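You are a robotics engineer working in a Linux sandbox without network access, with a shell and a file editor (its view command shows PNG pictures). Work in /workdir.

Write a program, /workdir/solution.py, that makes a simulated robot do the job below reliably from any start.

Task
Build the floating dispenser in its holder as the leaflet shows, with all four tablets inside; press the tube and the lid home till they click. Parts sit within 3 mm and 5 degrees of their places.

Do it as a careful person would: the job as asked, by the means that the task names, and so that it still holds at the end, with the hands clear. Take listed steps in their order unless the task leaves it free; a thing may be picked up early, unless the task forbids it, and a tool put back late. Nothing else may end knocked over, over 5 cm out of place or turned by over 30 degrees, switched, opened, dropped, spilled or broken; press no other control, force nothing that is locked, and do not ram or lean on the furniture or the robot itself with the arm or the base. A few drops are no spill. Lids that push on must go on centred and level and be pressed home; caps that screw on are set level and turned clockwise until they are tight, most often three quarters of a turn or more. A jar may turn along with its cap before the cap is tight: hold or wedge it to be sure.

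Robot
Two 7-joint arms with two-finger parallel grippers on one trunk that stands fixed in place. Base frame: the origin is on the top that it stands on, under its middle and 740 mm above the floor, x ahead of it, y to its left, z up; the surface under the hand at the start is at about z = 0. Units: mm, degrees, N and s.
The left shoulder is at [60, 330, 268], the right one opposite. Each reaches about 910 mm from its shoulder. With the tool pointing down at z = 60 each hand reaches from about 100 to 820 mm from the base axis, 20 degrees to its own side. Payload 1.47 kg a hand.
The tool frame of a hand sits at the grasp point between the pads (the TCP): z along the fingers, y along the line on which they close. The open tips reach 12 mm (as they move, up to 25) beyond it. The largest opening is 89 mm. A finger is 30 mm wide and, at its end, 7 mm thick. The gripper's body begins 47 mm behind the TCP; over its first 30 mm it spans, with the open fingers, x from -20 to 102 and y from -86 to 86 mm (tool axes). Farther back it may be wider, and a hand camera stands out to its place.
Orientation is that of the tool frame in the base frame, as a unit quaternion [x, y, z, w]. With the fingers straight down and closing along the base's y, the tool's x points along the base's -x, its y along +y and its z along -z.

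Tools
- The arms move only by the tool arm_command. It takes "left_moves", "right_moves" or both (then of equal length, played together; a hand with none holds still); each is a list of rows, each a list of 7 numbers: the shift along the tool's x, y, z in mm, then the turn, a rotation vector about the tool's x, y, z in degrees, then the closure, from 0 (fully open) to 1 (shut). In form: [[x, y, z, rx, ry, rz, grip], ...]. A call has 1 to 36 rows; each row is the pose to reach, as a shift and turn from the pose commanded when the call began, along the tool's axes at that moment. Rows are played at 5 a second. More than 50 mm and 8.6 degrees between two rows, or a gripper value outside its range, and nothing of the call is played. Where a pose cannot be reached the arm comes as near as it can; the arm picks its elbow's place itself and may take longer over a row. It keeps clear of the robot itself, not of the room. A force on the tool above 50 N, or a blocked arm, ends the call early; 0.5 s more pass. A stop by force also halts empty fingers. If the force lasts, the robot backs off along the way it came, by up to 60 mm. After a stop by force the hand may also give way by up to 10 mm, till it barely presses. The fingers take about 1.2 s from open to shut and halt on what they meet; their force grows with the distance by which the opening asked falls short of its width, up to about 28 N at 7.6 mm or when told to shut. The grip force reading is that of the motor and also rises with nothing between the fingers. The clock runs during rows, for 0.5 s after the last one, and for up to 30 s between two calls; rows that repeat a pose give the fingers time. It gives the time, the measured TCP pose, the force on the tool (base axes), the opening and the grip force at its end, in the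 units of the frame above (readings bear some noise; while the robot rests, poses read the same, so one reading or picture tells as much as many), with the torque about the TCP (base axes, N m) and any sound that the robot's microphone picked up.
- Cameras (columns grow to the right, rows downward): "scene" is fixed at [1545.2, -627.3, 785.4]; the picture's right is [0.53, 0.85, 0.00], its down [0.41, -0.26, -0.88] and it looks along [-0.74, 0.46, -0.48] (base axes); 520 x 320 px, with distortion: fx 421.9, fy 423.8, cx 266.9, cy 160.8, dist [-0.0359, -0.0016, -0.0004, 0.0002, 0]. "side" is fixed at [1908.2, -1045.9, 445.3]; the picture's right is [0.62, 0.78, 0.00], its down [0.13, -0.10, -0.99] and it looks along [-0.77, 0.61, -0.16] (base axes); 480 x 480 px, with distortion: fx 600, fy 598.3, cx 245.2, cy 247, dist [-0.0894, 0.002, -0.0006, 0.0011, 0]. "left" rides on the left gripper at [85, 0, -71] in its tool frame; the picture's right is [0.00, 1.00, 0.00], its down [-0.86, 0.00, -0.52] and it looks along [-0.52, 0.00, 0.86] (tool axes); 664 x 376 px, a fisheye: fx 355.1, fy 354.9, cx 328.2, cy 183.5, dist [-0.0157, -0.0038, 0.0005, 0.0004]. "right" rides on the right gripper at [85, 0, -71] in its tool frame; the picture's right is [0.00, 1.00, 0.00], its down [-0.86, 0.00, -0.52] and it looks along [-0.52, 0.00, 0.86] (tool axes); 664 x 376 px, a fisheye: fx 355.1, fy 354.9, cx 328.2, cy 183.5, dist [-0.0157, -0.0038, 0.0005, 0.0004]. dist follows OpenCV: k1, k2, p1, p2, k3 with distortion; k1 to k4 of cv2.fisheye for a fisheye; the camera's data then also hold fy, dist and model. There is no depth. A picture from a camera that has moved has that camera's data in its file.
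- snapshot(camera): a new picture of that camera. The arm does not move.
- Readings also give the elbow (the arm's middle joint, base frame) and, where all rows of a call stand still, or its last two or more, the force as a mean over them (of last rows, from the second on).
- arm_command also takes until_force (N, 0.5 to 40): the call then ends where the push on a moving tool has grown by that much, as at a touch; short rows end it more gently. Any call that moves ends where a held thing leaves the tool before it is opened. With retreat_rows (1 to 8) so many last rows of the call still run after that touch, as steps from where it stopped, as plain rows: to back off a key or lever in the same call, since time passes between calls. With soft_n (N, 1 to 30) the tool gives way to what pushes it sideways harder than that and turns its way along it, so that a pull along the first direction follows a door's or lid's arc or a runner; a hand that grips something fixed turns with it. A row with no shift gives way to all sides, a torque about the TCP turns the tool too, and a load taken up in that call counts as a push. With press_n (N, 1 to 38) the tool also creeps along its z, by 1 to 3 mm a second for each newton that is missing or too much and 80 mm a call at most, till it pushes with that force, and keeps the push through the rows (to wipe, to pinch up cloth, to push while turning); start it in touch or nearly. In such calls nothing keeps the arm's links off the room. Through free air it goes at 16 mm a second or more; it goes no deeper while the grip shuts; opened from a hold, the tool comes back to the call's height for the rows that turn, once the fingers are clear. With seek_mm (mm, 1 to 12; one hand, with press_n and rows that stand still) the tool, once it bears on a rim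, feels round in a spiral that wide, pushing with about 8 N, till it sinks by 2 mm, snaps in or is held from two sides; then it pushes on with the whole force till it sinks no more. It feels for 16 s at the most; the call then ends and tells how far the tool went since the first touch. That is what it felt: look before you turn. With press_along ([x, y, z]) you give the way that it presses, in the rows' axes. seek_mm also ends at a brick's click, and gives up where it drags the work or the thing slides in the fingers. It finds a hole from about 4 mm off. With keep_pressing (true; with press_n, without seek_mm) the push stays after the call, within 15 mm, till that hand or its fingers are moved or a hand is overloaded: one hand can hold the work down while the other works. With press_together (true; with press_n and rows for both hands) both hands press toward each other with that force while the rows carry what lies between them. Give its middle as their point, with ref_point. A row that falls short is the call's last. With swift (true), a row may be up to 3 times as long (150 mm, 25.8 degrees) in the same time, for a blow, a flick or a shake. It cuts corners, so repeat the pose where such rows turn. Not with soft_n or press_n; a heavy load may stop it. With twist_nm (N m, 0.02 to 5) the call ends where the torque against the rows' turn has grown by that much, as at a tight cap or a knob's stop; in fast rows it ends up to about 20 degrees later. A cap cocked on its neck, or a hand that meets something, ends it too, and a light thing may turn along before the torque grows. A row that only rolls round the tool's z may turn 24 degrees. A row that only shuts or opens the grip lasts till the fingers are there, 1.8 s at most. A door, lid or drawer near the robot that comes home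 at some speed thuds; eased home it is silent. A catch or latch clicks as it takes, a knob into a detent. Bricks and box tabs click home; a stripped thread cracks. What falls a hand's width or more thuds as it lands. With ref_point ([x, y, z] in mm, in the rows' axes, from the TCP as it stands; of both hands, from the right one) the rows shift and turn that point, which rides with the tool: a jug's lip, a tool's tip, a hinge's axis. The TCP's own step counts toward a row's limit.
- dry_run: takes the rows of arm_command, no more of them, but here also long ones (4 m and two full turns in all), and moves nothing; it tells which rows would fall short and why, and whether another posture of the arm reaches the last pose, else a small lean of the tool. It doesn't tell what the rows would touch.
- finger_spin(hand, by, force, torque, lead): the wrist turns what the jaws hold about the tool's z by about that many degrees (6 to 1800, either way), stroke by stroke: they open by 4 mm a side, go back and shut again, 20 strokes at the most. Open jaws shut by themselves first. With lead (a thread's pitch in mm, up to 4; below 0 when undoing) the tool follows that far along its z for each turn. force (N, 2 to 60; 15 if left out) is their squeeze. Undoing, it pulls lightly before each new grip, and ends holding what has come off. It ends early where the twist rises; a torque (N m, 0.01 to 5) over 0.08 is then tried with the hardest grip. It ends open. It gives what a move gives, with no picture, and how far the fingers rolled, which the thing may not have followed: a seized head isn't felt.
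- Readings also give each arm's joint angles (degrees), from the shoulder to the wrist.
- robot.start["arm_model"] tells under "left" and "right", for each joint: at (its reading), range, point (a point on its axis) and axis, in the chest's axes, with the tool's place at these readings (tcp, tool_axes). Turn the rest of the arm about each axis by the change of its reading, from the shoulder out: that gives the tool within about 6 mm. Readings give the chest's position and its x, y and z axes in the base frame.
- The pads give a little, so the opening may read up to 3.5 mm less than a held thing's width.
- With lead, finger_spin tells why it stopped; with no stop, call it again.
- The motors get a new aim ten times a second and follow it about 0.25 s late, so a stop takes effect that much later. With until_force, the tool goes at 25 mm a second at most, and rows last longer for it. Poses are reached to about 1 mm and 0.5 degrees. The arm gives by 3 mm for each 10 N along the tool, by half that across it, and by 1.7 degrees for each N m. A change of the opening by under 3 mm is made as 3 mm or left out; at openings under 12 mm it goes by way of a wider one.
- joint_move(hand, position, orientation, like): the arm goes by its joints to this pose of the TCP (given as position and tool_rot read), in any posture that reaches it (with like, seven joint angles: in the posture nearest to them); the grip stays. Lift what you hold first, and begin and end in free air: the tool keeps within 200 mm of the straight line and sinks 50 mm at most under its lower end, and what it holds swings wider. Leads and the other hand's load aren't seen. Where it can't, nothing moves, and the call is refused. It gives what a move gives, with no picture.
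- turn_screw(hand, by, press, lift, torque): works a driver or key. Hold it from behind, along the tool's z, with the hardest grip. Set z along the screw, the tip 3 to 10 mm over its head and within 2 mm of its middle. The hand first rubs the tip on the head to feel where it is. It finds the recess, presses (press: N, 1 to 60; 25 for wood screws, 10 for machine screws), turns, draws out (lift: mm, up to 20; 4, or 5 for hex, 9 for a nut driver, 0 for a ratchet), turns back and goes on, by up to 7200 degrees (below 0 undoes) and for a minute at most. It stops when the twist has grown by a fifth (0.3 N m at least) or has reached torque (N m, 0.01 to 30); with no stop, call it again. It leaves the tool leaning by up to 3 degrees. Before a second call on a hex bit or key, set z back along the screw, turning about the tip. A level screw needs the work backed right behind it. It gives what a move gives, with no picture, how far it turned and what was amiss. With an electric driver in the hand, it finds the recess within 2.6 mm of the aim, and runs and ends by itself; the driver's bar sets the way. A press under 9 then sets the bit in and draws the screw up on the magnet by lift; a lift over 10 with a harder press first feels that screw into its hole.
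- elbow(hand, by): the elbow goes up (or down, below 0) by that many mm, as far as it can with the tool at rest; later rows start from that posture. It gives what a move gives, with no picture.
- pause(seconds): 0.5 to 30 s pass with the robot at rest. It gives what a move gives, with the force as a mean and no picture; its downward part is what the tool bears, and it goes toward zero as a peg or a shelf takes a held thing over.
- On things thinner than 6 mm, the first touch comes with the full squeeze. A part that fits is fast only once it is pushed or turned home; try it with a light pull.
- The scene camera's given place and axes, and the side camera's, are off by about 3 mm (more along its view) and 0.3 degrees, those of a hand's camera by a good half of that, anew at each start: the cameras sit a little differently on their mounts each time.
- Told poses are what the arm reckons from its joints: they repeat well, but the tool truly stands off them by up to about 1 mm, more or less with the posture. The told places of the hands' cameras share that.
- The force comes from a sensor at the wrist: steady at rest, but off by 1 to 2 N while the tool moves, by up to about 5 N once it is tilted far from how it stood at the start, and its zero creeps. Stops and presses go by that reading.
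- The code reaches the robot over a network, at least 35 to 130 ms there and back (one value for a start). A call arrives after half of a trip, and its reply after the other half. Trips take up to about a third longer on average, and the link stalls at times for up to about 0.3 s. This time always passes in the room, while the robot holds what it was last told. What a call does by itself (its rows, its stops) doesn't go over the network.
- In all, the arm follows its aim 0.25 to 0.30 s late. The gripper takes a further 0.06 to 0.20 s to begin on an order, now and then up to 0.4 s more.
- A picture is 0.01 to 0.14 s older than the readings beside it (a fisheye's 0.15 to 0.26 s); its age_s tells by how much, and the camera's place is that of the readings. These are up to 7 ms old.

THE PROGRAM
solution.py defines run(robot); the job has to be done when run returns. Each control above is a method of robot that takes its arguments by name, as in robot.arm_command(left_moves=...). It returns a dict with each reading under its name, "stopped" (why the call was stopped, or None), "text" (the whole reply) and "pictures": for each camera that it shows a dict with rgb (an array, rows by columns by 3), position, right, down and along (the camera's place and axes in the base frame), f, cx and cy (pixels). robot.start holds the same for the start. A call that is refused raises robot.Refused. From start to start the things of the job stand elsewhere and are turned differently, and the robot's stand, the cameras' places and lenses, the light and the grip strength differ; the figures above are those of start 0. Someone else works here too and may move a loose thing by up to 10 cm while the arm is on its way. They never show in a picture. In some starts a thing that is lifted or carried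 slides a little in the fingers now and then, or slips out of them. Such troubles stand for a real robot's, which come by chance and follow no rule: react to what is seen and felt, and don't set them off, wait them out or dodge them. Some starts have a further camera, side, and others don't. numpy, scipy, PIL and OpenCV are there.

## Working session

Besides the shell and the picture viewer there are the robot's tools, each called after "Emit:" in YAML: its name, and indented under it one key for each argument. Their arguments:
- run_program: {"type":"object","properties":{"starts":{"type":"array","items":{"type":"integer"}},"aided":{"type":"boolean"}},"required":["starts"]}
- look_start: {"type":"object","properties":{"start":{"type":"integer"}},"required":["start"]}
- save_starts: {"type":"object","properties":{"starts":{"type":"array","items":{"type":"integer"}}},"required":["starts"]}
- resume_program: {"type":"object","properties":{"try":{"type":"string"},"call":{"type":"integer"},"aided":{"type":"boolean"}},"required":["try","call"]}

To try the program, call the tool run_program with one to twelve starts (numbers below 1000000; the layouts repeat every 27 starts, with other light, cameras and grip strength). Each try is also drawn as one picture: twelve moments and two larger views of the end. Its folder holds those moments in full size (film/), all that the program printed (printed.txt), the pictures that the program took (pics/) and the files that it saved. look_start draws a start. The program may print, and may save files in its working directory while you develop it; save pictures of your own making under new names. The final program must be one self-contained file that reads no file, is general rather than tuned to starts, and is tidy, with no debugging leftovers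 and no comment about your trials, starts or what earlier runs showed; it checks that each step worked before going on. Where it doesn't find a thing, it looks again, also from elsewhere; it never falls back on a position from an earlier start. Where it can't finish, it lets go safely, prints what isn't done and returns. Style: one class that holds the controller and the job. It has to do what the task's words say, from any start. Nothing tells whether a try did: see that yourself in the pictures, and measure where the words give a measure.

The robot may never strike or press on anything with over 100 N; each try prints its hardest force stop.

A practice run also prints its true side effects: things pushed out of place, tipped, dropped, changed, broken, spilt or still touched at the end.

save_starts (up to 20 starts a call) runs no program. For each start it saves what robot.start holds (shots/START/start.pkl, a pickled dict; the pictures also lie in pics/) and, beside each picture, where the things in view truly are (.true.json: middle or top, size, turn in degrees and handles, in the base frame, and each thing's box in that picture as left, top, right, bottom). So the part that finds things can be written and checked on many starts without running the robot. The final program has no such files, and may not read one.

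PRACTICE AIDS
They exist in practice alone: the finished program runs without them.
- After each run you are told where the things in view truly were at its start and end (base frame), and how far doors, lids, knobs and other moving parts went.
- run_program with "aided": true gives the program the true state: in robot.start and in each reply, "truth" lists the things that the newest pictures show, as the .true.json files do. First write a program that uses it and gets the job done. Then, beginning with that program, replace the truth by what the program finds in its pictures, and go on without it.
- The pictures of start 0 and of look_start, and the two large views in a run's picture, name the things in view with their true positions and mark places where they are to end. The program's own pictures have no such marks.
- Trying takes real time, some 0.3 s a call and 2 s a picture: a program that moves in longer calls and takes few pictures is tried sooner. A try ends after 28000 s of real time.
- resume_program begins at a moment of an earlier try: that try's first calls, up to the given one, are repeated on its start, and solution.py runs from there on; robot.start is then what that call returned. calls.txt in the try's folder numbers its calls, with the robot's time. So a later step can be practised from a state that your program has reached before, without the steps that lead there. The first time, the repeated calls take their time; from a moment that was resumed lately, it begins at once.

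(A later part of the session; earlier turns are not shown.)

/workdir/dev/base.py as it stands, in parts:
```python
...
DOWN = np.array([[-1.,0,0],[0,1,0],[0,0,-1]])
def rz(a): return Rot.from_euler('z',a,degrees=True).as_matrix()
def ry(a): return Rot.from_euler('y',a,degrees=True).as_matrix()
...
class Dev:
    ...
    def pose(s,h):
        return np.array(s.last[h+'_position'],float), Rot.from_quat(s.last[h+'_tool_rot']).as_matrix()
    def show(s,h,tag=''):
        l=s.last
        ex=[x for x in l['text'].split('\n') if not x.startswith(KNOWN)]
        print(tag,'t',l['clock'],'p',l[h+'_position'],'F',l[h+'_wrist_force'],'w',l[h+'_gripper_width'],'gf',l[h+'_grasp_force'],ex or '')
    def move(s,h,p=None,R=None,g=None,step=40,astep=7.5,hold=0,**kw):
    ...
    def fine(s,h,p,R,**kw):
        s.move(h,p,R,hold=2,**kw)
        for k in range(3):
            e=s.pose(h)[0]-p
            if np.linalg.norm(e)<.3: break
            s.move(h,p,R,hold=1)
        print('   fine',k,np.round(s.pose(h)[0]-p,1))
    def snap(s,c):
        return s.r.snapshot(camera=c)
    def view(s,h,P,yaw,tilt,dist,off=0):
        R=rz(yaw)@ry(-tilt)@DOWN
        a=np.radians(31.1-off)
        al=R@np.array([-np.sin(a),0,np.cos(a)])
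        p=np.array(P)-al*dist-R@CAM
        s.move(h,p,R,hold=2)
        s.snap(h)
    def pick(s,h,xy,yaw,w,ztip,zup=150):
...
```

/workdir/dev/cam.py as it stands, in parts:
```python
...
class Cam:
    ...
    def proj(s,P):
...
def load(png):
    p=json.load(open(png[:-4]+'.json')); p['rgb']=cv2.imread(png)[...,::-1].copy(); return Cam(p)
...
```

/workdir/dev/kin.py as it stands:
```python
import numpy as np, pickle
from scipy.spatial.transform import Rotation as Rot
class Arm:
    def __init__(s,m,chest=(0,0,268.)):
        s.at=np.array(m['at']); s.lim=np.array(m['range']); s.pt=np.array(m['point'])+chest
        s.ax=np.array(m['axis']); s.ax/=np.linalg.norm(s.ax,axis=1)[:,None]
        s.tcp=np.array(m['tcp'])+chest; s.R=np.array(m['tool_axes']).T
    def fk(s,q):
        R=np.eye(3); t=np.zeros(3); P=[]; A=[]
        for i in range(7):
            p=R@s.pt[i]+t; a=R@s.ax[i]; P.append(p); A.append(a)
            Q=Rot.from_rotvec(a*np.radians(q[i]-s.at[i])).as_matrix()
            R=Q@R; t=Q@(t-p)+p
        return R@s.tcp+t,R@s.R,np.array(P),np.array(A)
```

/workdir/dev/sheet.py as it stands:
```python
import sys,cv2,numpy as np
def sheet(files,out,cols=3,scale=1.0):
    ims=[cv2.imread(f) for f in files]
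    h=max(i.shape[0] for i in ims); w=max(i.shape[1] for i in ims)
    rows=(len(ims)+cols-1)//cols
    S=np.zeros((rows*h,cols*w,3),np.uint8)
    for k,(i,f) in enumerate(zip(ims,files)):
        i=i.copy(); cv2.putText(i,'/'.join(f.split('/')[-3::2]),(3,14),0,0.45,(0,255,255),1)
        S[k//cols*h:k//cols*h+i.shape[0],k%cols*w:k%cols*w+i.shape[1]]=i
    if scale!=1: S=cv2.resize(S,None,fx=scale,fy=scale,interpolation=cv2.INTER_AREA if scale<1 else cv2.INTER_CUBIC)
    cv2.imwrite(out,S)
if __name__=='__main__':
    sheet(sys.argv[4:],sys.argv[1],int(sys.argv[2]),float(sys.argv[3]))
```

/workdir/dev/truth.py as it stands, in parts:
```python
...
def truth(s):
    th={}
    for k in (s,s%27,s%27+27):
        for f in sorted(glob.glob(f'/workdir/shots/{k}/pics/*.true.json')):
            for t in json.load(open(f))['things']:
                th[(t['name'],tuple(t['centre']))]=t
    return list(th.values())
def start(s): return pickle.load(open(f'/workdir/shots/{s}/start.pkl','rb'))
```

View /workdir/dev/a.png

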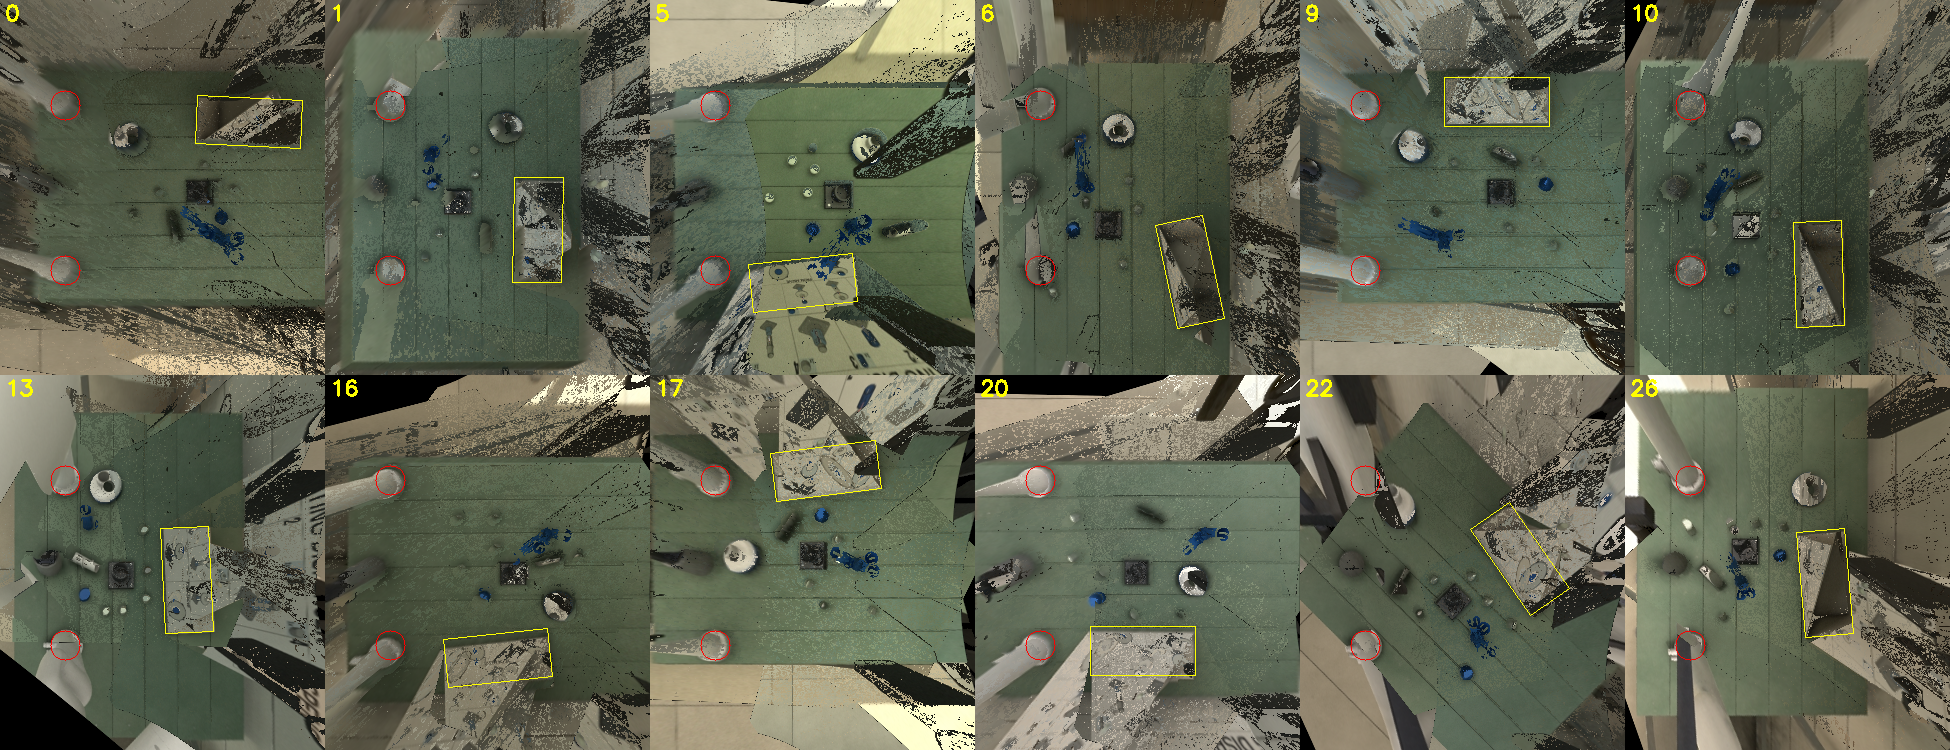

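```bash
cd /workdir; python3 - <<'E'
import sys; sys.path.insert(0,'dev')
from cam import *; from truth import *
def sweep(s,ax,sg):
    cams=[Cam(p) for k in (s,s+27) if k<40 for n,p in start(k)['pictures'].items()]
    out=[]
    for d in range(440,1150,10):
        A,Z=np.meshgrid(np.arange(-600,1300,8.),np.arange(-100,900,3.))
        G=np.stack([A,0*A+sg*d,Z],-1) if ax==1 else np.stack([0*A+d,A-350,Z],-1)
        pr=[]
        for c in cams:
            uv=c.proj(G).astype(np.float32); g=c.rgb.astype(np.float32).mean(-1)
            i=cv2.remap(g,uv[...,0],uv[...,1],cv2.INTER_LINEAR,borderValue=np.nan); i[(G-c.pos)@c.R[2]<0.55*np.linalg.norm(G-c.pos,axis=-1)]=np.nan
            l=(i[:-6]+i[6:])/2/(i[3:-3]+1)-1
            n=np.isfinite(l).sum(1); p=np.where(n>40,np.nanmedian(np.where(n[:,None]>0,l,0),1),0)
            pr.append(np.clip(p,0,.2))
        pr=np.array(pr); out.append((((pr.sum(0))**2-(pr**2).sum(0)).sum(),d))
    print(s,[(round(a,2),b) for a,b in sorted(out)[::-1][:4]],[t['centre'] for t in truth(s) if t['name']=='leaflet'])
import warnings; warnings.simplefilter('ignore')
for s,ax,sg in((0,1,1),(5,1,-1),(7,1,1),(9,1,1),(16,1,-1),(17,1,1),(19,1,1),(20,1,-1),(1,0,1),(2,0,1),(6,0,1),(10,0,1),(13,0,1)): sweep(s,ax,sg)
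E
```

```text
0 [(np.float32(0.51), 480), (np.float32(0.43), 490), (np.float32(0.41), 880), (np.float32(0.35), 470)] [[797.0, 259.0, 133.0]]
5 [(np.float32(0.24), 540), (np.float32(0.23), 580), (np.float32(0.22), 590), (np.float32(0.21), 570)] [[415.0, -384.0, 133.0]]
7 [(np.float32(0.32), 520), (np.float32(0.29), 530), (np.float32(0.24), 1100), (np.float32(0.19), 540)] [[592.0, 342.0, 133.0]]
9 [(np.float32(0.3), 1080), (np.float32(0.27), 1060), (np.float32(0.26), 1020), (np.float32(0.26), 1040)] [[591.0, 341.0, 133.0]]
16 [(np.float32(0.0), 720), (np.float32(0.0), 760), (np.float32(0.0), 750), (np.float32(0.0), 590)] [[493.0, -384.0, 133.0]]
17 [(np.float32(0.09), 540), (np.float32(0.06), 550), (np.float32(0.03), 650), (np.float32(0.01), 640)] [[506.0, 366.0, 133.0]]
19 [(np.float32(0.08), 930), (np.float32(0.06), 920), (np.float32(0.04), 540), (np.float32(0.04), 550)] []
20 [(np.float32(0.15), 720), (np.float32(0.15), 730), (np.float32(0.14), 740), (np.float32(0.14), 710)] [[475.0, -354.0, 133.0]]
1 [(np.float32(1.47), 560), (np.float32(1.34), 570), (np.float32(1.32), 580), (np.float32(1.28), 550)] [[654.0, -173.0, 133.0]]
2 [(np.float32(0.66), 510), (np.float32(0.63), 520), (np.float32(0.59), 500), (np.float32(0.36), 530)] [[622.0, -65.0, 133.0]]
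6 [(np.float32(0.66), 840), (np.float32(0.53), 850), (np.float32(0.53), 560), (np.float32(0.5), 550)] [[662.0, -338.0, 133.0]]
10 [(np.float32(0.29), 1020), (np.float32(0.26), 1000), (np.float32(0.25), 1010), (np.float32(0.25), 720)] [[578.0, -346.0, 133.0]]
13 [(np.float32(0.06), 1090), (np.float32(0.05), 1080), (np.float32(0.04), 1100), (np.float32(0.04), 1110)] [[549.0, -71.0, 133.0]]
```

```bash
cd /workdir; cat dev/base.py > solution.py; cat >> solution.py <<'E'
def run(robot):
    d=Dev(robot); h='right'; log=[]
    d.move('left',[350,330,330],rz(10)@DOWN)
    p0,R0=d.pose(h)
    def go(p,R,hold=0,step=40):
        nonlocal p0,R0
        p=np.array(p,float); dd=R0.T@(p-p0); w=Rot.from_matrix(R0.T@R).as_rotvec(degrees=True)
        n=max(1,int(np.ceil(max(np.linalg.norm(dd)/step,np.linalg.norm(w)/7.5))))
        rows=[[*map(float,dd*k/n),*map(float,w*k/n),0.] for k in range(1,n+1)]; rows+=[rows[-1]]*hold
        q0=d.last[h+'_joint angles']; d.last=robot.arm_command(right_moves=rows)
        log.append((q0,p0,R0,p,R,d.last[h+'_joint angles']))
        p0,R0=p,R
        pm,Rm=d.pose(h); return np.round(pm-p,1).tolist(),np.round(Rot.from_matrix(Rm@R.T).as_rotvec(degrees=True),1).tolist()
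    for p,yaw,t in(([330,-60,150],-60,0),([330,-60,120],-60,0),([200,-150,150],-120,0),([430,-300,200],-180,-30),([330,-60,150],-90,-30),([330,-60,150],-30,0)):
        R=rz(yaw)@ry(-t)@DOWN
        print(p,go(p,R),go(p,R),go(p,R,3), d.last[h+'_joint angles'])
    for k in range(1,7): print(k*.2,go(np.array(p)+[.2*k,0,0],R))
    for k in range(5,-1,-1): print(k*.2,go(np.array(p)+[.2*k,0,0],R))
    for k in range(1,5): print(k,go(np.array(p)+[0,0,-10*k],R,step=3))
    pickle.dump(log,open('log.pkl','wb'))
    H=[330,-57,15]
    for hh,yaws in(('right',(0,-60,-120,-180,-240,-300)),('left',(-30,30,90,150,210,270))):
        for i,y in enumerate(yaws):
            d.view(hh,H,y,[0,-20][i%2],200,3); 
            d.view(hh,H,y,[0,-20][i%2],260,[-5,12][i%2])
            print(hh,y,d.last[hh+'_joint angles'],d.last['stopped'])
        if hh=='right':
            d.move(hh,[330,-150,280],rz(-180)@DOWN); d.move(hh,[350,-330,330],rz(-90)@DOWN)
            d.move('left',[330,50,280],rz(-30)@DOWN)
E
```

```text
(no output)
```

Emit:
run_program:
  starts: [1]

```text
start 1: the program ran to its end; ended at 107 s after 86 calls; force stops 0; side effects: none; picture: runs/007_start1/film.png
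truly, at the start (base frame, mm): flow sleeve middle [218.0, 137.0, 29.0], turned 70.0 degrees; ballast weight middle [161.0, -51.0, 7.0], turned -75.0 degrees; biofilm tablet middle [395.0, 154.0, 8.0], turned 99.0 degrees; biofilm tablet middle [257.0, -175.0, 8.0], turned 176.0 degrees; biofilm tablet middle [200.0, -272.0, 8.0], turned -127.0 degrees; biofilm tablet middle [400.0, 57.0, 8.0], turned -58.0 degrees; float middle [521.0, 242.0, 19.0], turned 170.0 degrees; tablet tube middle [435.0, -187.0, 27.0], turned -89.0 degrees; dispenser lid middle [230.0, 19.0, 9.0], turned -20.0 degrees; leaflet middle [654.0, -173.0, 133.0], turned -91.0 degrees
truly, at the end (base frame, mm): flow sleeve middle [218.0, 137.0, 29.0], turned 70.0 degrees; ballast weight middle [161.0, -51.0, 7.0], turned -75.0 degrees; biofilm tablet middle [395.0, 154.0, 8.0], turned 99.0 degrees; biofilm tablet middle [257.0, -175.0, 8.0], turned 176.0 degrees; biofilm tablet middle [200.0, -272.0, 8.0], turned -127.0 degrees; biofilm tablet middle [400.0, 57.0, 8.0], turned -58.0 degrees; float middle [521.0, 242.0, 19.0], turned 170.0 degrees; tablet tube middle [435.0, -187.0, 27.0], turned -89.0 degrees; dispenser lid middle [230.0, 19.0, 9.0], turned -20.0 degrees; leaflet middle [654.0, -173.0, 133.0], turned -91.0 degrees
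[330, -60, 150] ([0.0, -0.2, 0.4], [-0.3, 0.0, -0.1]) ([0.1, -0.5, 0.6], [-0.1, 0.1, -0.0]) ([0.2, -0.4, 0.6], [-0.1, 0.1, -0.0]) [79.9, -12.8, -34.4, 141.8, -9.6, 49.3, -67.6]
[330, -60, 120] ([0.8, -0.9, 0.4], [-0.2, 0.1, -0.0]) ([0.6, -0.9, 0.6], [-0.1, 0.1, -0.0]) ([0.6, -0.9, 0.6], [-0.1, 0.1, -0.0]) [80.1, -8.7, -35.3, 144.1, -7.4, 43.3, -69.5]
[200, -150, 150] ([-0.3, -0.8, -0.5], [0.2, -0.4, -0.3]) ([0.1, -0.4, -0.2], [0.3, -0.2, -0.1]) ([0.1, -0.4, -0.3], [0.3, -0.2, -0.1]) [64.7, -49.4, -13.2, 168.4, -11.6, 60.4, 1.9]
[430, -300, 200] ([0.0, -0.8, 0.3], [-0.1, 0.2, 0.1]) ([-0.3, -0.7, 0.3], [-0.2, -0.0, 0.2]) ([-0.2, -0.7, 0.4], [-0.2, -0.0, 0.2]) [21.1, -37.5, -19.9, 164.4, -33.1, 24.3, 28.8]
[330, -60, 150] ([0.3, 0.2, -0.3], [0.1, -0.1, 0.2]) ([0.1, -0.2, -0.3], [0.3, -0.1, 0.1]) ([0.1, -0.2, -0.3], [0.3, -0.1, 0.1]) [94.1, -38.6, -65.1, 158.8, -21.2, 24.4, -42.2]
[330, -60, 150] ([0.6, 0.2, 0.4], [0.2, -0.1, -0.0]) ([0.5, -0.2, 0.4], [0.1, 0.1, -0.3]) ([0.5, -0.2, 0.4], [0.1, 0.1, -0.3]) [115.9, -28.9, -68.0, 140.4, -32.6, 55.9, -79.4]
0.2 ([0.3, -0.2, 0.4], [0.1, 0.1, -0.3])
0.4 ([0.1, -0.2, 0.4], [0.1, 0.1, -0.3])
0.6000000000000001 ([-0.1, -0.2, 0.4], [0.1, 0.1, -0.3])
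0.8 ([0.5, -0.2, 0.3], [0.1, 0.1, -0.3])
1.0 ([0.3, -0.2, 0.3], [0.1, 0.1, -0.3])
1.2000000000000002 ([0.1, -0.2, 0.3], [0.1, 0.1, -0.3])
1.0 ([0.3, -0.2, 0.3], [0.1, 0.1, -0.3])
0.8 ([0.5, -0.2, 0.3], [0.1, 0.1, -0.3])
0.6000000000000001 ([0.7, -0.2, 0.3], [0.1, 0.1, -0.3])
0.4 ([-0.1, -0.3, 0.4], [0.1, 0.1, -0.3])
0.2 ([0.1, -0.2, 0.4], [0.1, 0.1, -0.3])
0.0 ([0.3, -0.2, 0.4], [0.1, 0.1, -0.3])
1 ([0.4, -0.2, 0.4], [0.1, 0.1, -0.1])
2 ([0.5, -0.2, 0.3], [0.1, 0.1, -0.3])
3 ([0.2, -0.3, -0.5], [0.1, 0.1, -0.3])
4 ([0.1, -0.4, -0.1], [0.1, 0.1, -0.3])
right 0 [115.9, -38.4, -59.2, 147.3, -37.8, 60.8, -96.1] None
right -60 [99.3, -41.1, -68.0, 141.6, -21.5, 55.9, -71.2] None
right -120 [98.7, 2.5, -51.4, 128.1, 2.4, 50.2, -14.1] None
right -180 [85.5, -30.4, -23.3, 154.1, -38.8, 51.9, 88.4] None
right -240 [76.6, -17.1, -40.5, 143.3, -14.4, 50.8, 106.5] None
right -300 [79.3, 15.4, -33.5, 106.9, 4.1, 79.7, 164.1] None
left -30 [56.1, -5.4, 3.1, 136.0, 0.3, 49.5, -151.1] None
left 30 [43.8, 9.8, -4.2, 113.6, 21.6, 65.3, -121.0] None
left 90 [64.4, 15.6, -5.4, 109.8, 1.5, 54.7, -31.7] None
left 150 [67.8, -16.4, -6.2, 148.0, -22.5, 33.0, 49.0] None
left 210 [56.7, 7.5, -10.0, 120.9, 1.6, 51.8, 76.0] None
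left 270 [74.9, 26.5, -15.5, 93.9, -3.1, 77.8, 151.3] None
```

```bash
cd /workdir; python3 - <<'E'
import sys; sys.path.insert(0,'dev')
from kin import *; from truth import *
np.set_printoptions(precision=1,suppress=True,linewidth=200)
a=Arm(start(1)['arm_model']['right']); log=pickle.load(open('runs/007_start1/log.pkl','rb'))
def sim(q,p0,R0,p,R,W):
    q=np.array(q,float); w=Rot.from_matrix(R0.T@R).as_rotvec()
    for s in np.linspace(0,1,30):
        pt=p0+(p-p0)*s; Rt=R0@Rot.from_rotvec(w*s).as_matrix()
        for _ in range(2):
            t,Q,P,A=a.fk(q); J=np.vstack([np.cross(A,t-P).T,A.T*200])
            e=np.r_[pt-t,Rot.from_matrix(Rt@Q.T).as_rotvec()*200]
            q+=np.degrees(W*(J.T@np.linalg.solve(J*W@J.T+np.eye(6),e)))
    return q
for l in log[0:18:3]:
    print(np.array(l[0]),'\n  true',np.array(l[5]),'\n  pinv',sim(*l[:5],np.ones(7)))
E
python3 dev/sheet.py dev/a.png 4 0.75 $(ls runs/007_start1/pics/*.png | grep -v /000_ | sed -n '1,4p;17,20p')
```

```text
[  86.   -24.7  -52.3  120.3  -20.    76.1 -138.7] 
  true [ 79.9 -12.7 -34.3 141.8  -9.6  49.4 -67.3] 
  pinv [ 82.  -13.1 -36.4 141.9 -10.2  49.2 -67. ]
[ 79.9 -12.8 -34.4 141.8  -9.6  49.3 -67.6] 
  true [ 80.1  -8.5 -35.4 144.   -7.3  43.4 -69.6] 
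  pinv [ 80.5  -8.7 -35.6 144.1  -7.4  43.2 -69.4]
[ 80.1  -8.7 -35.3 144.1  -7.4  43.3 -69.5] 
  true [ 64.6 -49.7 -13.1 168.7 -11.6  60.4   2.1] 
  pinv [ 63.2 -48.8 -11.7 168.2 -10.1  60.4   0.5]
[ 64.7 -49.4 -13.2 168.4 -11.6  60.4   1.9] 
  true [ 21.3 -37.4 -20.1 164.3 -32.9  24.4  28.7] 
  pinv [ 22.  -37.5 -20.8 164.3 -34.1  24.4  29.8]
[ 21.1 -37.5 -19.9 164.4 -33.1  24.3  28.8] 
  true [ 94.3 -38.5 -65.1 158.7 -21.1  24.5 -42.3] 
  pinv [ 93.9 -38.2 -64.6 158.7 -20.4  24.4 -42.4]
[ 94.1 -38.6 -65.1 158.8 -21.2  24.4 -42.2] 
  true [116.  -28.9 -68.  140.3 -32.7  55.9 -79.5] 
  pinv [115.9 -28.5 -67.9 140.3 -32.3  55.8 -79.7]
```

View /workdir/dev/a.png

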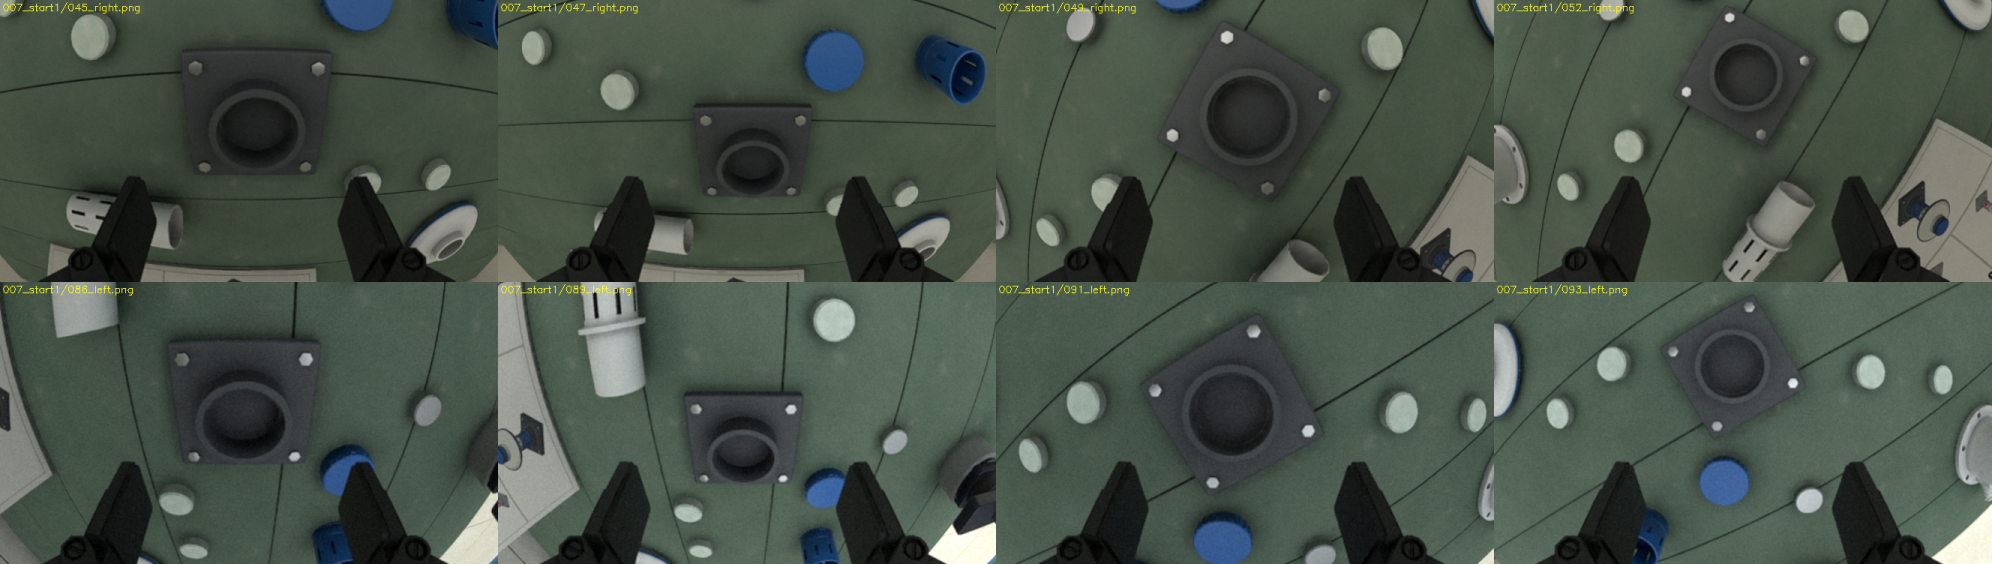

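```bash
cd /workdir; cat > dev/ba.py <<'E'
import sys,glob,copy; sys.path.insert(0,'dev')
from meas import *
from scipy.spatial.transform import Rotation as Rot
np.set_printoptions(precision=2,suppress=True,linewidth=200)
def moved(c,d):
    c=copy.copy(c); c.pos=c.pos+c.R.T@d[:3]; c.R=Rot.from_rotvec(np.radians(d[3:6])).as_matrix()@c.R; return c
def bolts(x,y,a,z,s=44):
    t=np.radians(a+45+90*np.arange(4)); return np.stack([x+s*2**.5*np.cos(t),y+s*2**.5*np.sin(t),z+0*t],1)
def centroid(c,P):
    u=c.proj(P); r=c.f[0]*9.5/np.linalg.norm(P-c.pos)
    g=c.rgb.astype(float).mean(-1)
    Y,X=np.mgrid[:376,:664]
    for _ in range(4):
        m=np.hypot(X-u[0],Y-u[1])<r*(1 if _<2 else .8)
        lo=np.percentile(g[m],25); hi=np.percentile(g[m],85); w=np.clip((g[m]-lo)/(hi-lo)*2.5-.5,0,1)
        u=np.array([w@X[m],w@Y[m]])/w.sum()
    return u
def calib(fs,x,y):
    C=[load(f) for f in fs]
    U=np.array([[centroid(c,P) for P in bolts(x,y,0,13)] for c in C])
    def res(v): return np.concatenate([(np.array([moved(c,v[5:]).proj(bolts(*v[:5])) for c in C])-U).ravel(),v[5:8]/2*.3,v[8:]/.2*.3])
    r=least_squares(res,[x,y,0,13,44,0,0,0,0,0,0],loss='soft_l1',f_scale=.5)
    return C,r
if __name__=='__main__':
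  for h in('right','left'):
    fs=[f for f in sorted(glob.glob(f'runs/007_start1/pics/*{h}.png')) if '/000' not in f]
    C,r=calib(fs,330,-57); v=r.x
    print(h,v); print(r.fun[:-6].reshape(-1,4,2).mean(1).T, r.fun[:-6].std())
    C=[moved(c,v[5:]) for c in C]
    pickle_ok=np.save(f'dev/mount1_{h}.npy',v)
    a=np.linspace(0,2*np.pi,180); rr=np.arange(20,40,.25)
    best=[]
    for z in np.arange(28,38,1.):
        pr=0
        for c in C[2::4]+C[3::4]:
            u=c.proj(np.stack([v[0]+rr[:,None]*np.cos(a),v[1]+rr[:,None]*np.sin(a),z+0*rr[:,None]*a],-1))
            pr=pr+map_coordinates(c.rgb.astype(float).mean(-1),[u[...,1],u[...,0]],order=1).mean(1)/6
        g=np.gradient(pr); print(z,rr[g.argmax()],round(g.max(),2),rr[g.argmin()],round(g.min(),2))
E
python3 dev/ba.py
```

```text
right [330.43 -49.67  -0.02  14.44  42.87   0.1    1.13  -0.05   0.01   0.11  -0.07]
[[ 4.29  2.79  8.04  0.3  -0.15 -0.06  0.07 -0.06 -0.35 -0.    0.31 -0.18]
 [-3.75 -3.29 -8.64  0.24  0.37  0.47 -0.04 -0.27 -0.42  0.19  0.18  0.08]] 4.686549576579034
28.0 29.0 4.04 34.25 -1.94
29.0 29.0 4.31 34.0 -2.02
30.0 29.0 4.52 34.0 -2.16
31.0 28.75 4.75 34.0 -2.25
32.0 28.75 4.88 33.75 -2.36
33.0 28.5 4.94 33.5 -2.35
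34.0 28.5 4.91 33.5 -2.38
35.0 28.25 4.79 33.25 -2.31
36.0 28.25 4.58 33.25 -2.22
37.0 28.0 4.37 33.0 -2.12
left [329.73 -49.51  -0.06  14.42  42.91   0.18   0.59   3.81   0.    -0.25  -0.01]
[[ 0.15 -0.19  0.19  0.09 -0.02  0.22 -0.06 -0.15 -0.36 -1.98 -0.34  0.46]
 [ 0.08 -0.05  0.15  0.17 -0.48 -0.06 -0.42  0.03  0.25 -2.35 -0.05  0.05]] 1.4702547741329621
28.0 29.25 4.16 34.25 -1.99
29.0 29.0 4.37 34.25 -2.11
30.0 29.0 4.6 34.0 -2.24
31.0 28.75 4.82 34.0 -2.39
32.0 28.75 5.08 33.75 -2.51
33.0 28.5 5.18 33.75 -2.54
34.0 28.5 5.29 33.5 -2.61
35.0 28.25 5.24 33.25 -2.57
36.0 28.25 5.12 33.25 -2.5
37.0 28.0 4.92 33.0 -2.39
```

```bash
cd /workdir; python3 - <<'E'
import sys; sys.path.insert(0,'dev')
from ba import *
M={}
for h in('right','left'):
    fs=[f for f in sorted(glob.glob(f'runs/007_start1/pics/*{h}.png')) if '/000' not in f]
    C,r=calib(fs,330,-49.6); v=r.x; M[h]=v[5:]; np.save(f'dev/mount1_{h}.npy',v)
    print(h,v); print(r.fun[:-6].reshape(-1,4,2).mean(1).T, r.fun[:-6].std())
L=lambda f: moved(load(f),M[f.split('_')[-1][:-4]])
fs=sorted(f for f in glob.glob('runs/004_start1/pics/*.png') if '/000' not in f)
C=[L(f) for f in fs]
print('float'); p=fit(C[8:10],[521,242,38,23],1,ws=(5,3,2,2)); fit(C[8:10],[*p[:3],28],-1); F=p
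print('sleeve'); p=fit(C[12:15],[218,137,58,23.5],1,ch=[0,0,1],ws=(4,3,2,2)); fit(C[12:15],[*p[:3],26],-1,ch=[-.3,-.3,1]); S=p
print('lid'); Ld=fit(C[15:17],[230,19,17,26],-1,ch=[0,0,1],ws=(6,3,2,2))
print('tab'); T=fit(C[10:12],[395,154,16,17],-1,ws=(6,3,2,2))
print('bal'); p=fit(C[17:18],[161,-51,13,17],-1,ws=(6,3,2,2),fix=(2,))
# polar unwrap of the sleeve's inside and the holder's
def polar(c,x,y,z,r0,r1):
    a=np.linspace(0,2*np.pi,660); rr=np.linspace(r0,r1,200)
    u=c.proj(np.stack([x+rr[:,None]*np.cos(a),y+rr[:,None]*np.sin(a),z+0*rr[:,None]*a],-1)).astype(np.float32)
    i=cv2.remap(c.rgb,u[...,0],u[...,1],cv2.INTER_CUBIC)
    for r in range(r0,r1,2): cv2.putText(i,str(r),(0,int((r-r0)/(r1-r0)*200)+4),0,.35,(255,255,0))
    return i
def elev(c,x,y,side,z0,z1,R):
    d=c.pos[:2]-[x,y]; d/=np.linalg.norm(d); e=np.array([-d[1],d[0]])
    s=np.linspace(-R,R,660); z=np.linspace(z1,z0,int(660*(z1-z0)/2/R)); Sg,Z=np.meshgrid(s,z)
    u=c.proj(np.stack([x+Sg*e[0]+side*d[0],y+Sg*e[1]+side*d[1],Z],-1)).astype(np.float32)
    i=cv2.remap(c.rgb,u[...,0],u[...,1],cv2.INTER_CUBIC)
    for k in range(z0,z1,5): cv2.putText(i,'-'+str(k),(330,int((z1-k)/(z1-z0)*len(z))+4),0,.35,(255,255,0))
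    return i
g=lambda i:cv2.convertScaleAbs(i,alpha=2.)
Hc=L('runs/007_start1/pics/049_right.png')
a=np.vstack([g(polar(C[12],S[0],S[1],3,10,30)),g(polar(C[12],S[0],S[1],16,10,30)),g(polar(C[13],S[0],S[1],16,10,30))])
b=np.vstack([g(polar(Hc,330.2,-49.6,34,20,40)),g(polar(Hc,330.2,-49.6,10,20,40)),polar(C[8],F[0],F[1],12,55,75)])
c=np.vstack([elev(C[9],F[0],F[1],28,10,45,70),elev(C[9],F[0],F[1],68,-5,25,70),g(elev(C[15],Ld[0],Ld[1],26.5,-5,20,55)),elev(C[11],T[0],T[1],18,-5,20,55)])
c=cv2.copyMakeBorder(c,0,max(0,600-len(c)),0,0,0)[:600]
cv2.imwrite('dev/a.png',np.hstack([a,b,c])[...,::-1])
E
```

```text
right [330.46 -49.56   0.03  14.78  42.92  -0.36   1.31  -0.89   0.     0.03  -0.07]
[[-0.16  0.05 -0.35  0.47  0.06 -0.02  0.13 -0.12 -0.26 -0.04  0.55 -0.09]
 [-0.37 -0.61 -0.12  0.16  0.29  0.31 -0.21 -0.3  -0.24  0.22  0.22  0.22]] 0.33990625150536574
left [329.73 -49.49  -0.02  14.38  42.92   0.06   0.39   3.72   0.05  -0.28   0.02]
[[ 0.19 -0.25  0.21  0.1  -0.03  0.14 -0.09 -0.19 -0.38  0.21 -0.33  0.46]
 [ 0.06 -0.18  0.21  0.16 -0.45 -0.12 -0.39  0.01  0.24  0.51 -0.05  0.02]] 0.30207429933141816
float
[521.12 243.03  37.65  22.44] rms 0.01 [90, 90]
[520.74 243.08  37.58  27.67] rms 0.17 [90, 75]
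sleeve
[218.46 136.9   57.01  23.63] rms 0.18 [60, 89, 88]
[218.33 137.19  57.41  25.9 ] rms 0.13 [59, 87, 90]
lid
[230.4   19.4   16.35  26.29] rms 0.19 [83, 80]
tab
[395.16 154.44  14.47  17.95] rms 0.12 [89, 90]
bal
[160.66 -50.68  13.    15.29] rms 0.02 [90]
```

View /workdir/dev/a.png

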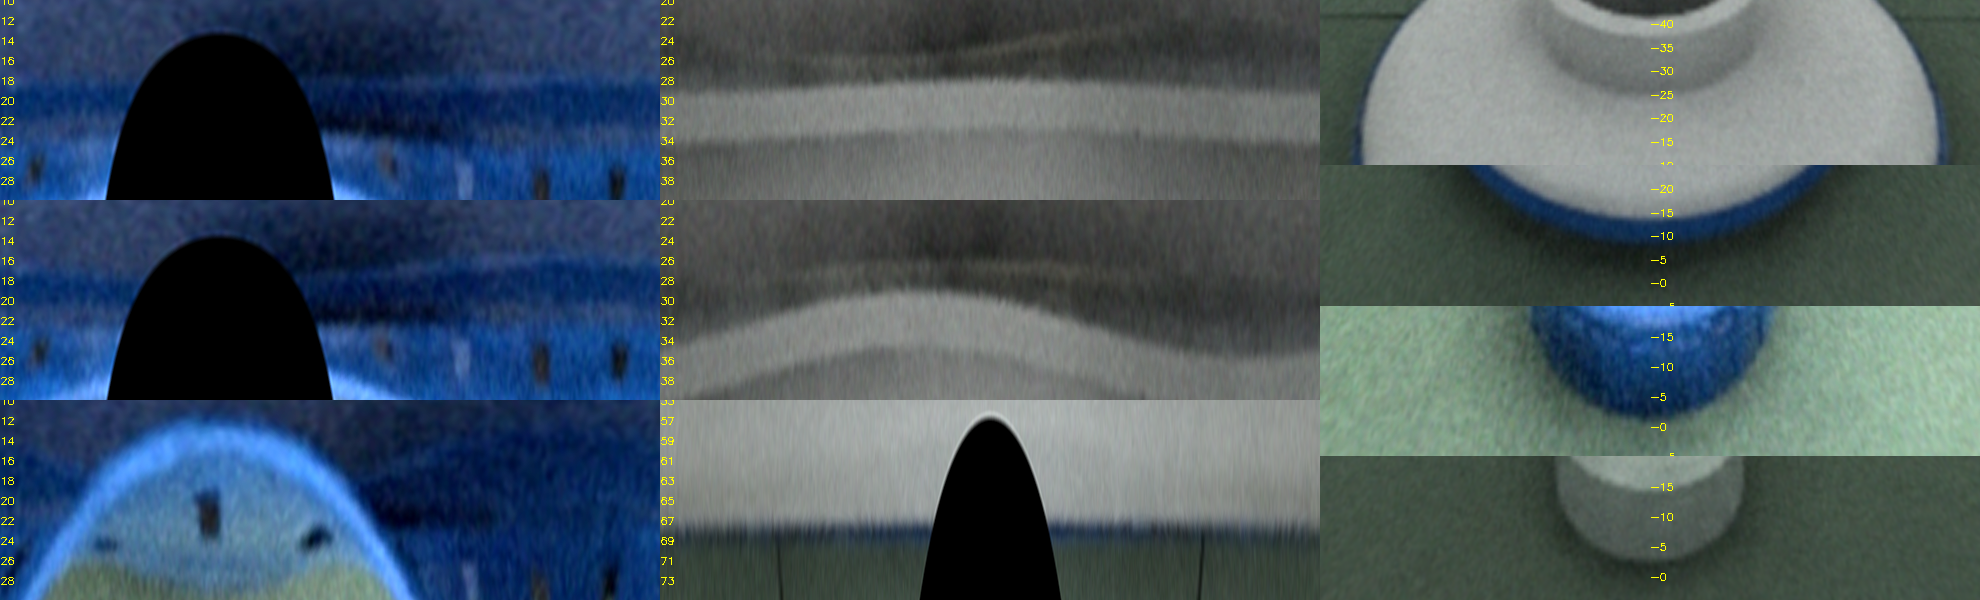

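```bash
cd /workdir; cat dev/base.py > solution.py; cat >> solution.py <<'E'
H=np.array([330.2,-49.5])
def run(robot):
    d=Dev(robot)
    d.move('right',[400,-330,300])
    h='left'; R=rz(-20)@DOWN
    d.pick(h,[218.3,137],-20,52,38)
    d.move(h,[*H,130],R); d.fine(h,[*H,100],R); d.snap(h)
    d.move(h,[*H,55],R,step=5,until_force=6); d.show(h,'sleeve down'); d.snap(h)
    d.move(h,g=1-66/89,hold=2); d.show(h,'open'); 
    d.move(h,[*H,150],R,step=20)
    d.view(h,[*H,60],-20,0,170,10)
    d.move(h,[350,300,280],rz(10)@DOWN)
    h='right'; R=rz(-10)@DOWN
    d.move(h,[250,-100,200],R)
    d.view(h,[*H,60],0,0,170,10)
    d.move(h,[200,-60,180],rz(-40)@DOWN)
    d.pick(h,[160.7,-50.7],-40,34,4)
    d.move(h,[*H,130],R); d.fine(h,[*H,105],R); d.snap(h)
    d.move(h,[*H,70],R,step=4,until_force=3); d.show(h,'ballast down'); d.snap(h)
    d.move(h,d.pose(h)[0]+[0,0,1.5],R,hold=1)
    d.move(h,g=1-42/89,hold=3); d.show(h,'open'); 
    d.move(h,[*H,150],R,step=20)
    d.view(h,[*H,60],0,-15,150,16)
    # tube
    a=np.array([np.cos(np.radians(91))*.996,np.sin(np.radians(91))*.996,.087]); c=np.array([435,-187,27.])
    d.move(h,[400,-130,220],rz(-130)@DOWN); R=rz(-269)@ry(45)@DOWN
    d.move(h,[420,-110,200],rz(-269)@DOWN,g=1-70/89)
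    G=c+a*38; P=G-R[:,2]*8
    d.move(h,P-R[:,2]*70,R,hold=1); d.snap(h); d.fine(h,P,R,step=15); d.snap(h)
    d.move(h,g=1,hold=2); d.show(h,'tube grip'); d.snap(h)
    d.move(h,P+[0,0,140],R,step=25,hold=1); d.snap(h)
    R=rz(-269)@ry(-40)@DOWN
    d.move(h,P+[0,-20,140],R,hold=1); d.snap(h); d.show(h); print(d.last[h+'_joint angles']); d.snap('scene')
    d.move(h,P+[0,-20,50],R,step=5,until_force=4); d.show(h,'tube stand'); d.snap(h)
    S=d.pose(h)[0]+R[:,2]*8; print('stands at',S)
    d.move(h,g=1-70/89,hold=2); d.move(h,d.pose(h)[0]-R[:,2]*70+[0,0,30],R,step=20)
    d.move(h,[*S[:2],230],rz(-269)@DOWN)
    for y in(-269,-180,-90): d.view(h,[*S[:2],125],y,0,170,5)
E
```

```text
(no output)
```

Emit:
run_program:
  starts: [1]

```text
start 1: the program ran to its end; ended at 106 s after 83 calls; force stops 0; side effects: none; picture: runs/008_start1/film.png
truly, at the start (base frame, mm): flow sleeve middle [218.0, 137.0, 29.0], turned 70.0 degrees; ballast weight middle [161.0, -51.0, 7.0], turned -75.0 degrees; biofilm tablet middle [395.0, 154.0, 8.0], turned 99.0 degrees; biofilm tablet middle [257.0, -175.0, 8.0], turned 176.0 degrees; biofilm tablet middle [200.0, -272.0, 8.0], turned -127.0 degrees; biofilm tablet middle [400.0, 57.0, 8.0], turned -58.0 degrees; float middle [521.0, 242.0, 19.0], turned 170.0 degrees; tablet tube middle [435.0, -187.0, 27.0], turned -89.0 degrees; dispenser lid middle [230.0, 19.0, 9.0], turned -20.0 degrees; leaflet middle [654.0, -173.0, 133.0], turned -91.0 degrees
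truly, at the end (base frame, mm): flow sleeve middle [330.0, -51.0, 41.0], turned 66.0 degrees; ballast weight middle [329.0, -52.0, 23.0], turned -44.0 degrees; biofilm tablet middle [395.0, 154.0, 8.0], turned 99.0 degrees; biofilm tablet middle [257.0, -175.0, 8.0], turned 176.0 degrees; biofilm tablet middle [200.0, -272.0, 8.0], turned -127.0 degrees; biofilm tablet middle [400.0, 57.0, 8.0], turned -58.0 degrees; float middle [521.0, 242.0, 19.0], turned 170.0 degrees; tablet tube middle [434.0, -159.0, 63.0], turned -89.0 degrees; dispenser lid middle [230.0, 19.0, 9.0], turned -20.0 degrees; leaflet middle [654.0, -173.0, 133.0], turned -91.0 degrees
   fine 2 [-0.6  0.4  0.1]
   fine 2 [-0.2  0.  -0.7]
grip t 14.7 p [218.2, 136.9, 59.9] F [-0.3, -0.1, 0.6] w 52.1 gf 25.8 
lift t 16.6 p [218.2, 137.5, 149.9] F [-0.2, 0.1, -0.1] w 52.1 gf 26.1 
   fine 2 [ 0.4  0.4 -0.2]
sleeve down t 25.2 p [330.2, -49.7, 71.8] F [0.1, -0.1, 1.4] w 52.1 gf 25.9 ["stopped in row 8 (left hand): the force on the tool changed by as much as was asked; the commanded pose now lies on the row's line, as far along as the tool got"]
open t 26.9 p [330.2, -49.7, 71.8] F [0.1, 0.0, 0.7] w 66.1 gf 0.0 
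   fine 2 [-0.2  0.1  0.2]
   fine 2 [ 0.4 -0.4  0.6]
grip t 49.7 p [161.1, -51.2, 29.0] F [0.2, -0.7, 0.1] w 33.4 gf 26.7 
lift t 51.8 p [160.8, -50.8, 150.0] F [0.3, 0.0, -0.9] w 33.4 gf 27.1 
   fine 2 [0.5 0.6 0.4]
ballast down t 61.0 p [330.4, -48.9, 94.9] F [-0.2, -0.6, 0.4] w 33.4 gf 26.8 ["stopped in row 5 (right hand): the force on the tool changed by as much as was asked; the commanded pose now lies on the row's line, as far along as the tool got"]
open t 63.9 p [330.1, -49.2, 96.1] F [0.0, -0.1, -0.1] w 42.6 gf 0.2 
   fine 1 [ 0.2 -0.1 -0.1]
tube grip t 82.7 p [434.4, -143.5, 35.9] F [-0.2, -0.9, 0.2] w 44.5 gf 26.2 
 t 88.2 p [433.7, -163.4, 175.9] F [-0.2, 0.5, -1.5] w 44.5 gf 26.1 
[60.2, -14.8, -51.8, 143.2, 39.5, 47.4, 69.9]
tube stand t 92.1 p [434.6, -163.3, 106.8] F [-0.6, 0.1, 0.0] w 44.5 gf 26.3 ["stopped in row 16 (right hand): the force on the tool changed by as much as was asked; the commanded pose now lies on the row's line, as far along as the tool got"]
stands at [ 434.51025448 -158.15848232  100.67164446]
```

```bash
cd /workdir; ls runs/008_start1/pics/*.png | grep -v /000_ | xargs -n1 basename | cat -n | tr '\n' ' '; python3 - <<'E'
import glob,cv2,numpy as np
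fs=[f for f in sorted(glob.glob('runs/008_start1/pics/*.png')) if '/000' not in f and 'scene' not in f]
sel=[5,9,10,12,13,14,15,17,18,19,20,21]
ims=[cv2.imread(fs[i])[:,166:498].copy() for i in sel]
for i,k in zip(ims,sel): cv2.putText(i,fs[k][-13:],(3,14),0,.5,(0,255,255))
cv2.imwrite('dev/a.png',cv2.convertScaleAbs(np.vstack([np.hstack(ims[:6]),np.hstack(ims[6:])]),alpha=1.3))
E
```

```text
     1	008_left.png      2	015_left.png      3	018_left.png      4	025_left.png      5	027_left.png      6	032_left.png      7	037_right.png      8	044_right.png      9	051_right.png     10	054_right.png     11	061_right.png     12	063_right.png     13	069_right.png     14	075_right.png     15	078_right.png     16	081_right.png     17	083_right.png     18	086_right.png     19	087_scene.png     20	089_right.png     21	095_right.png     22	098_right.png     23	100_right.png 
```

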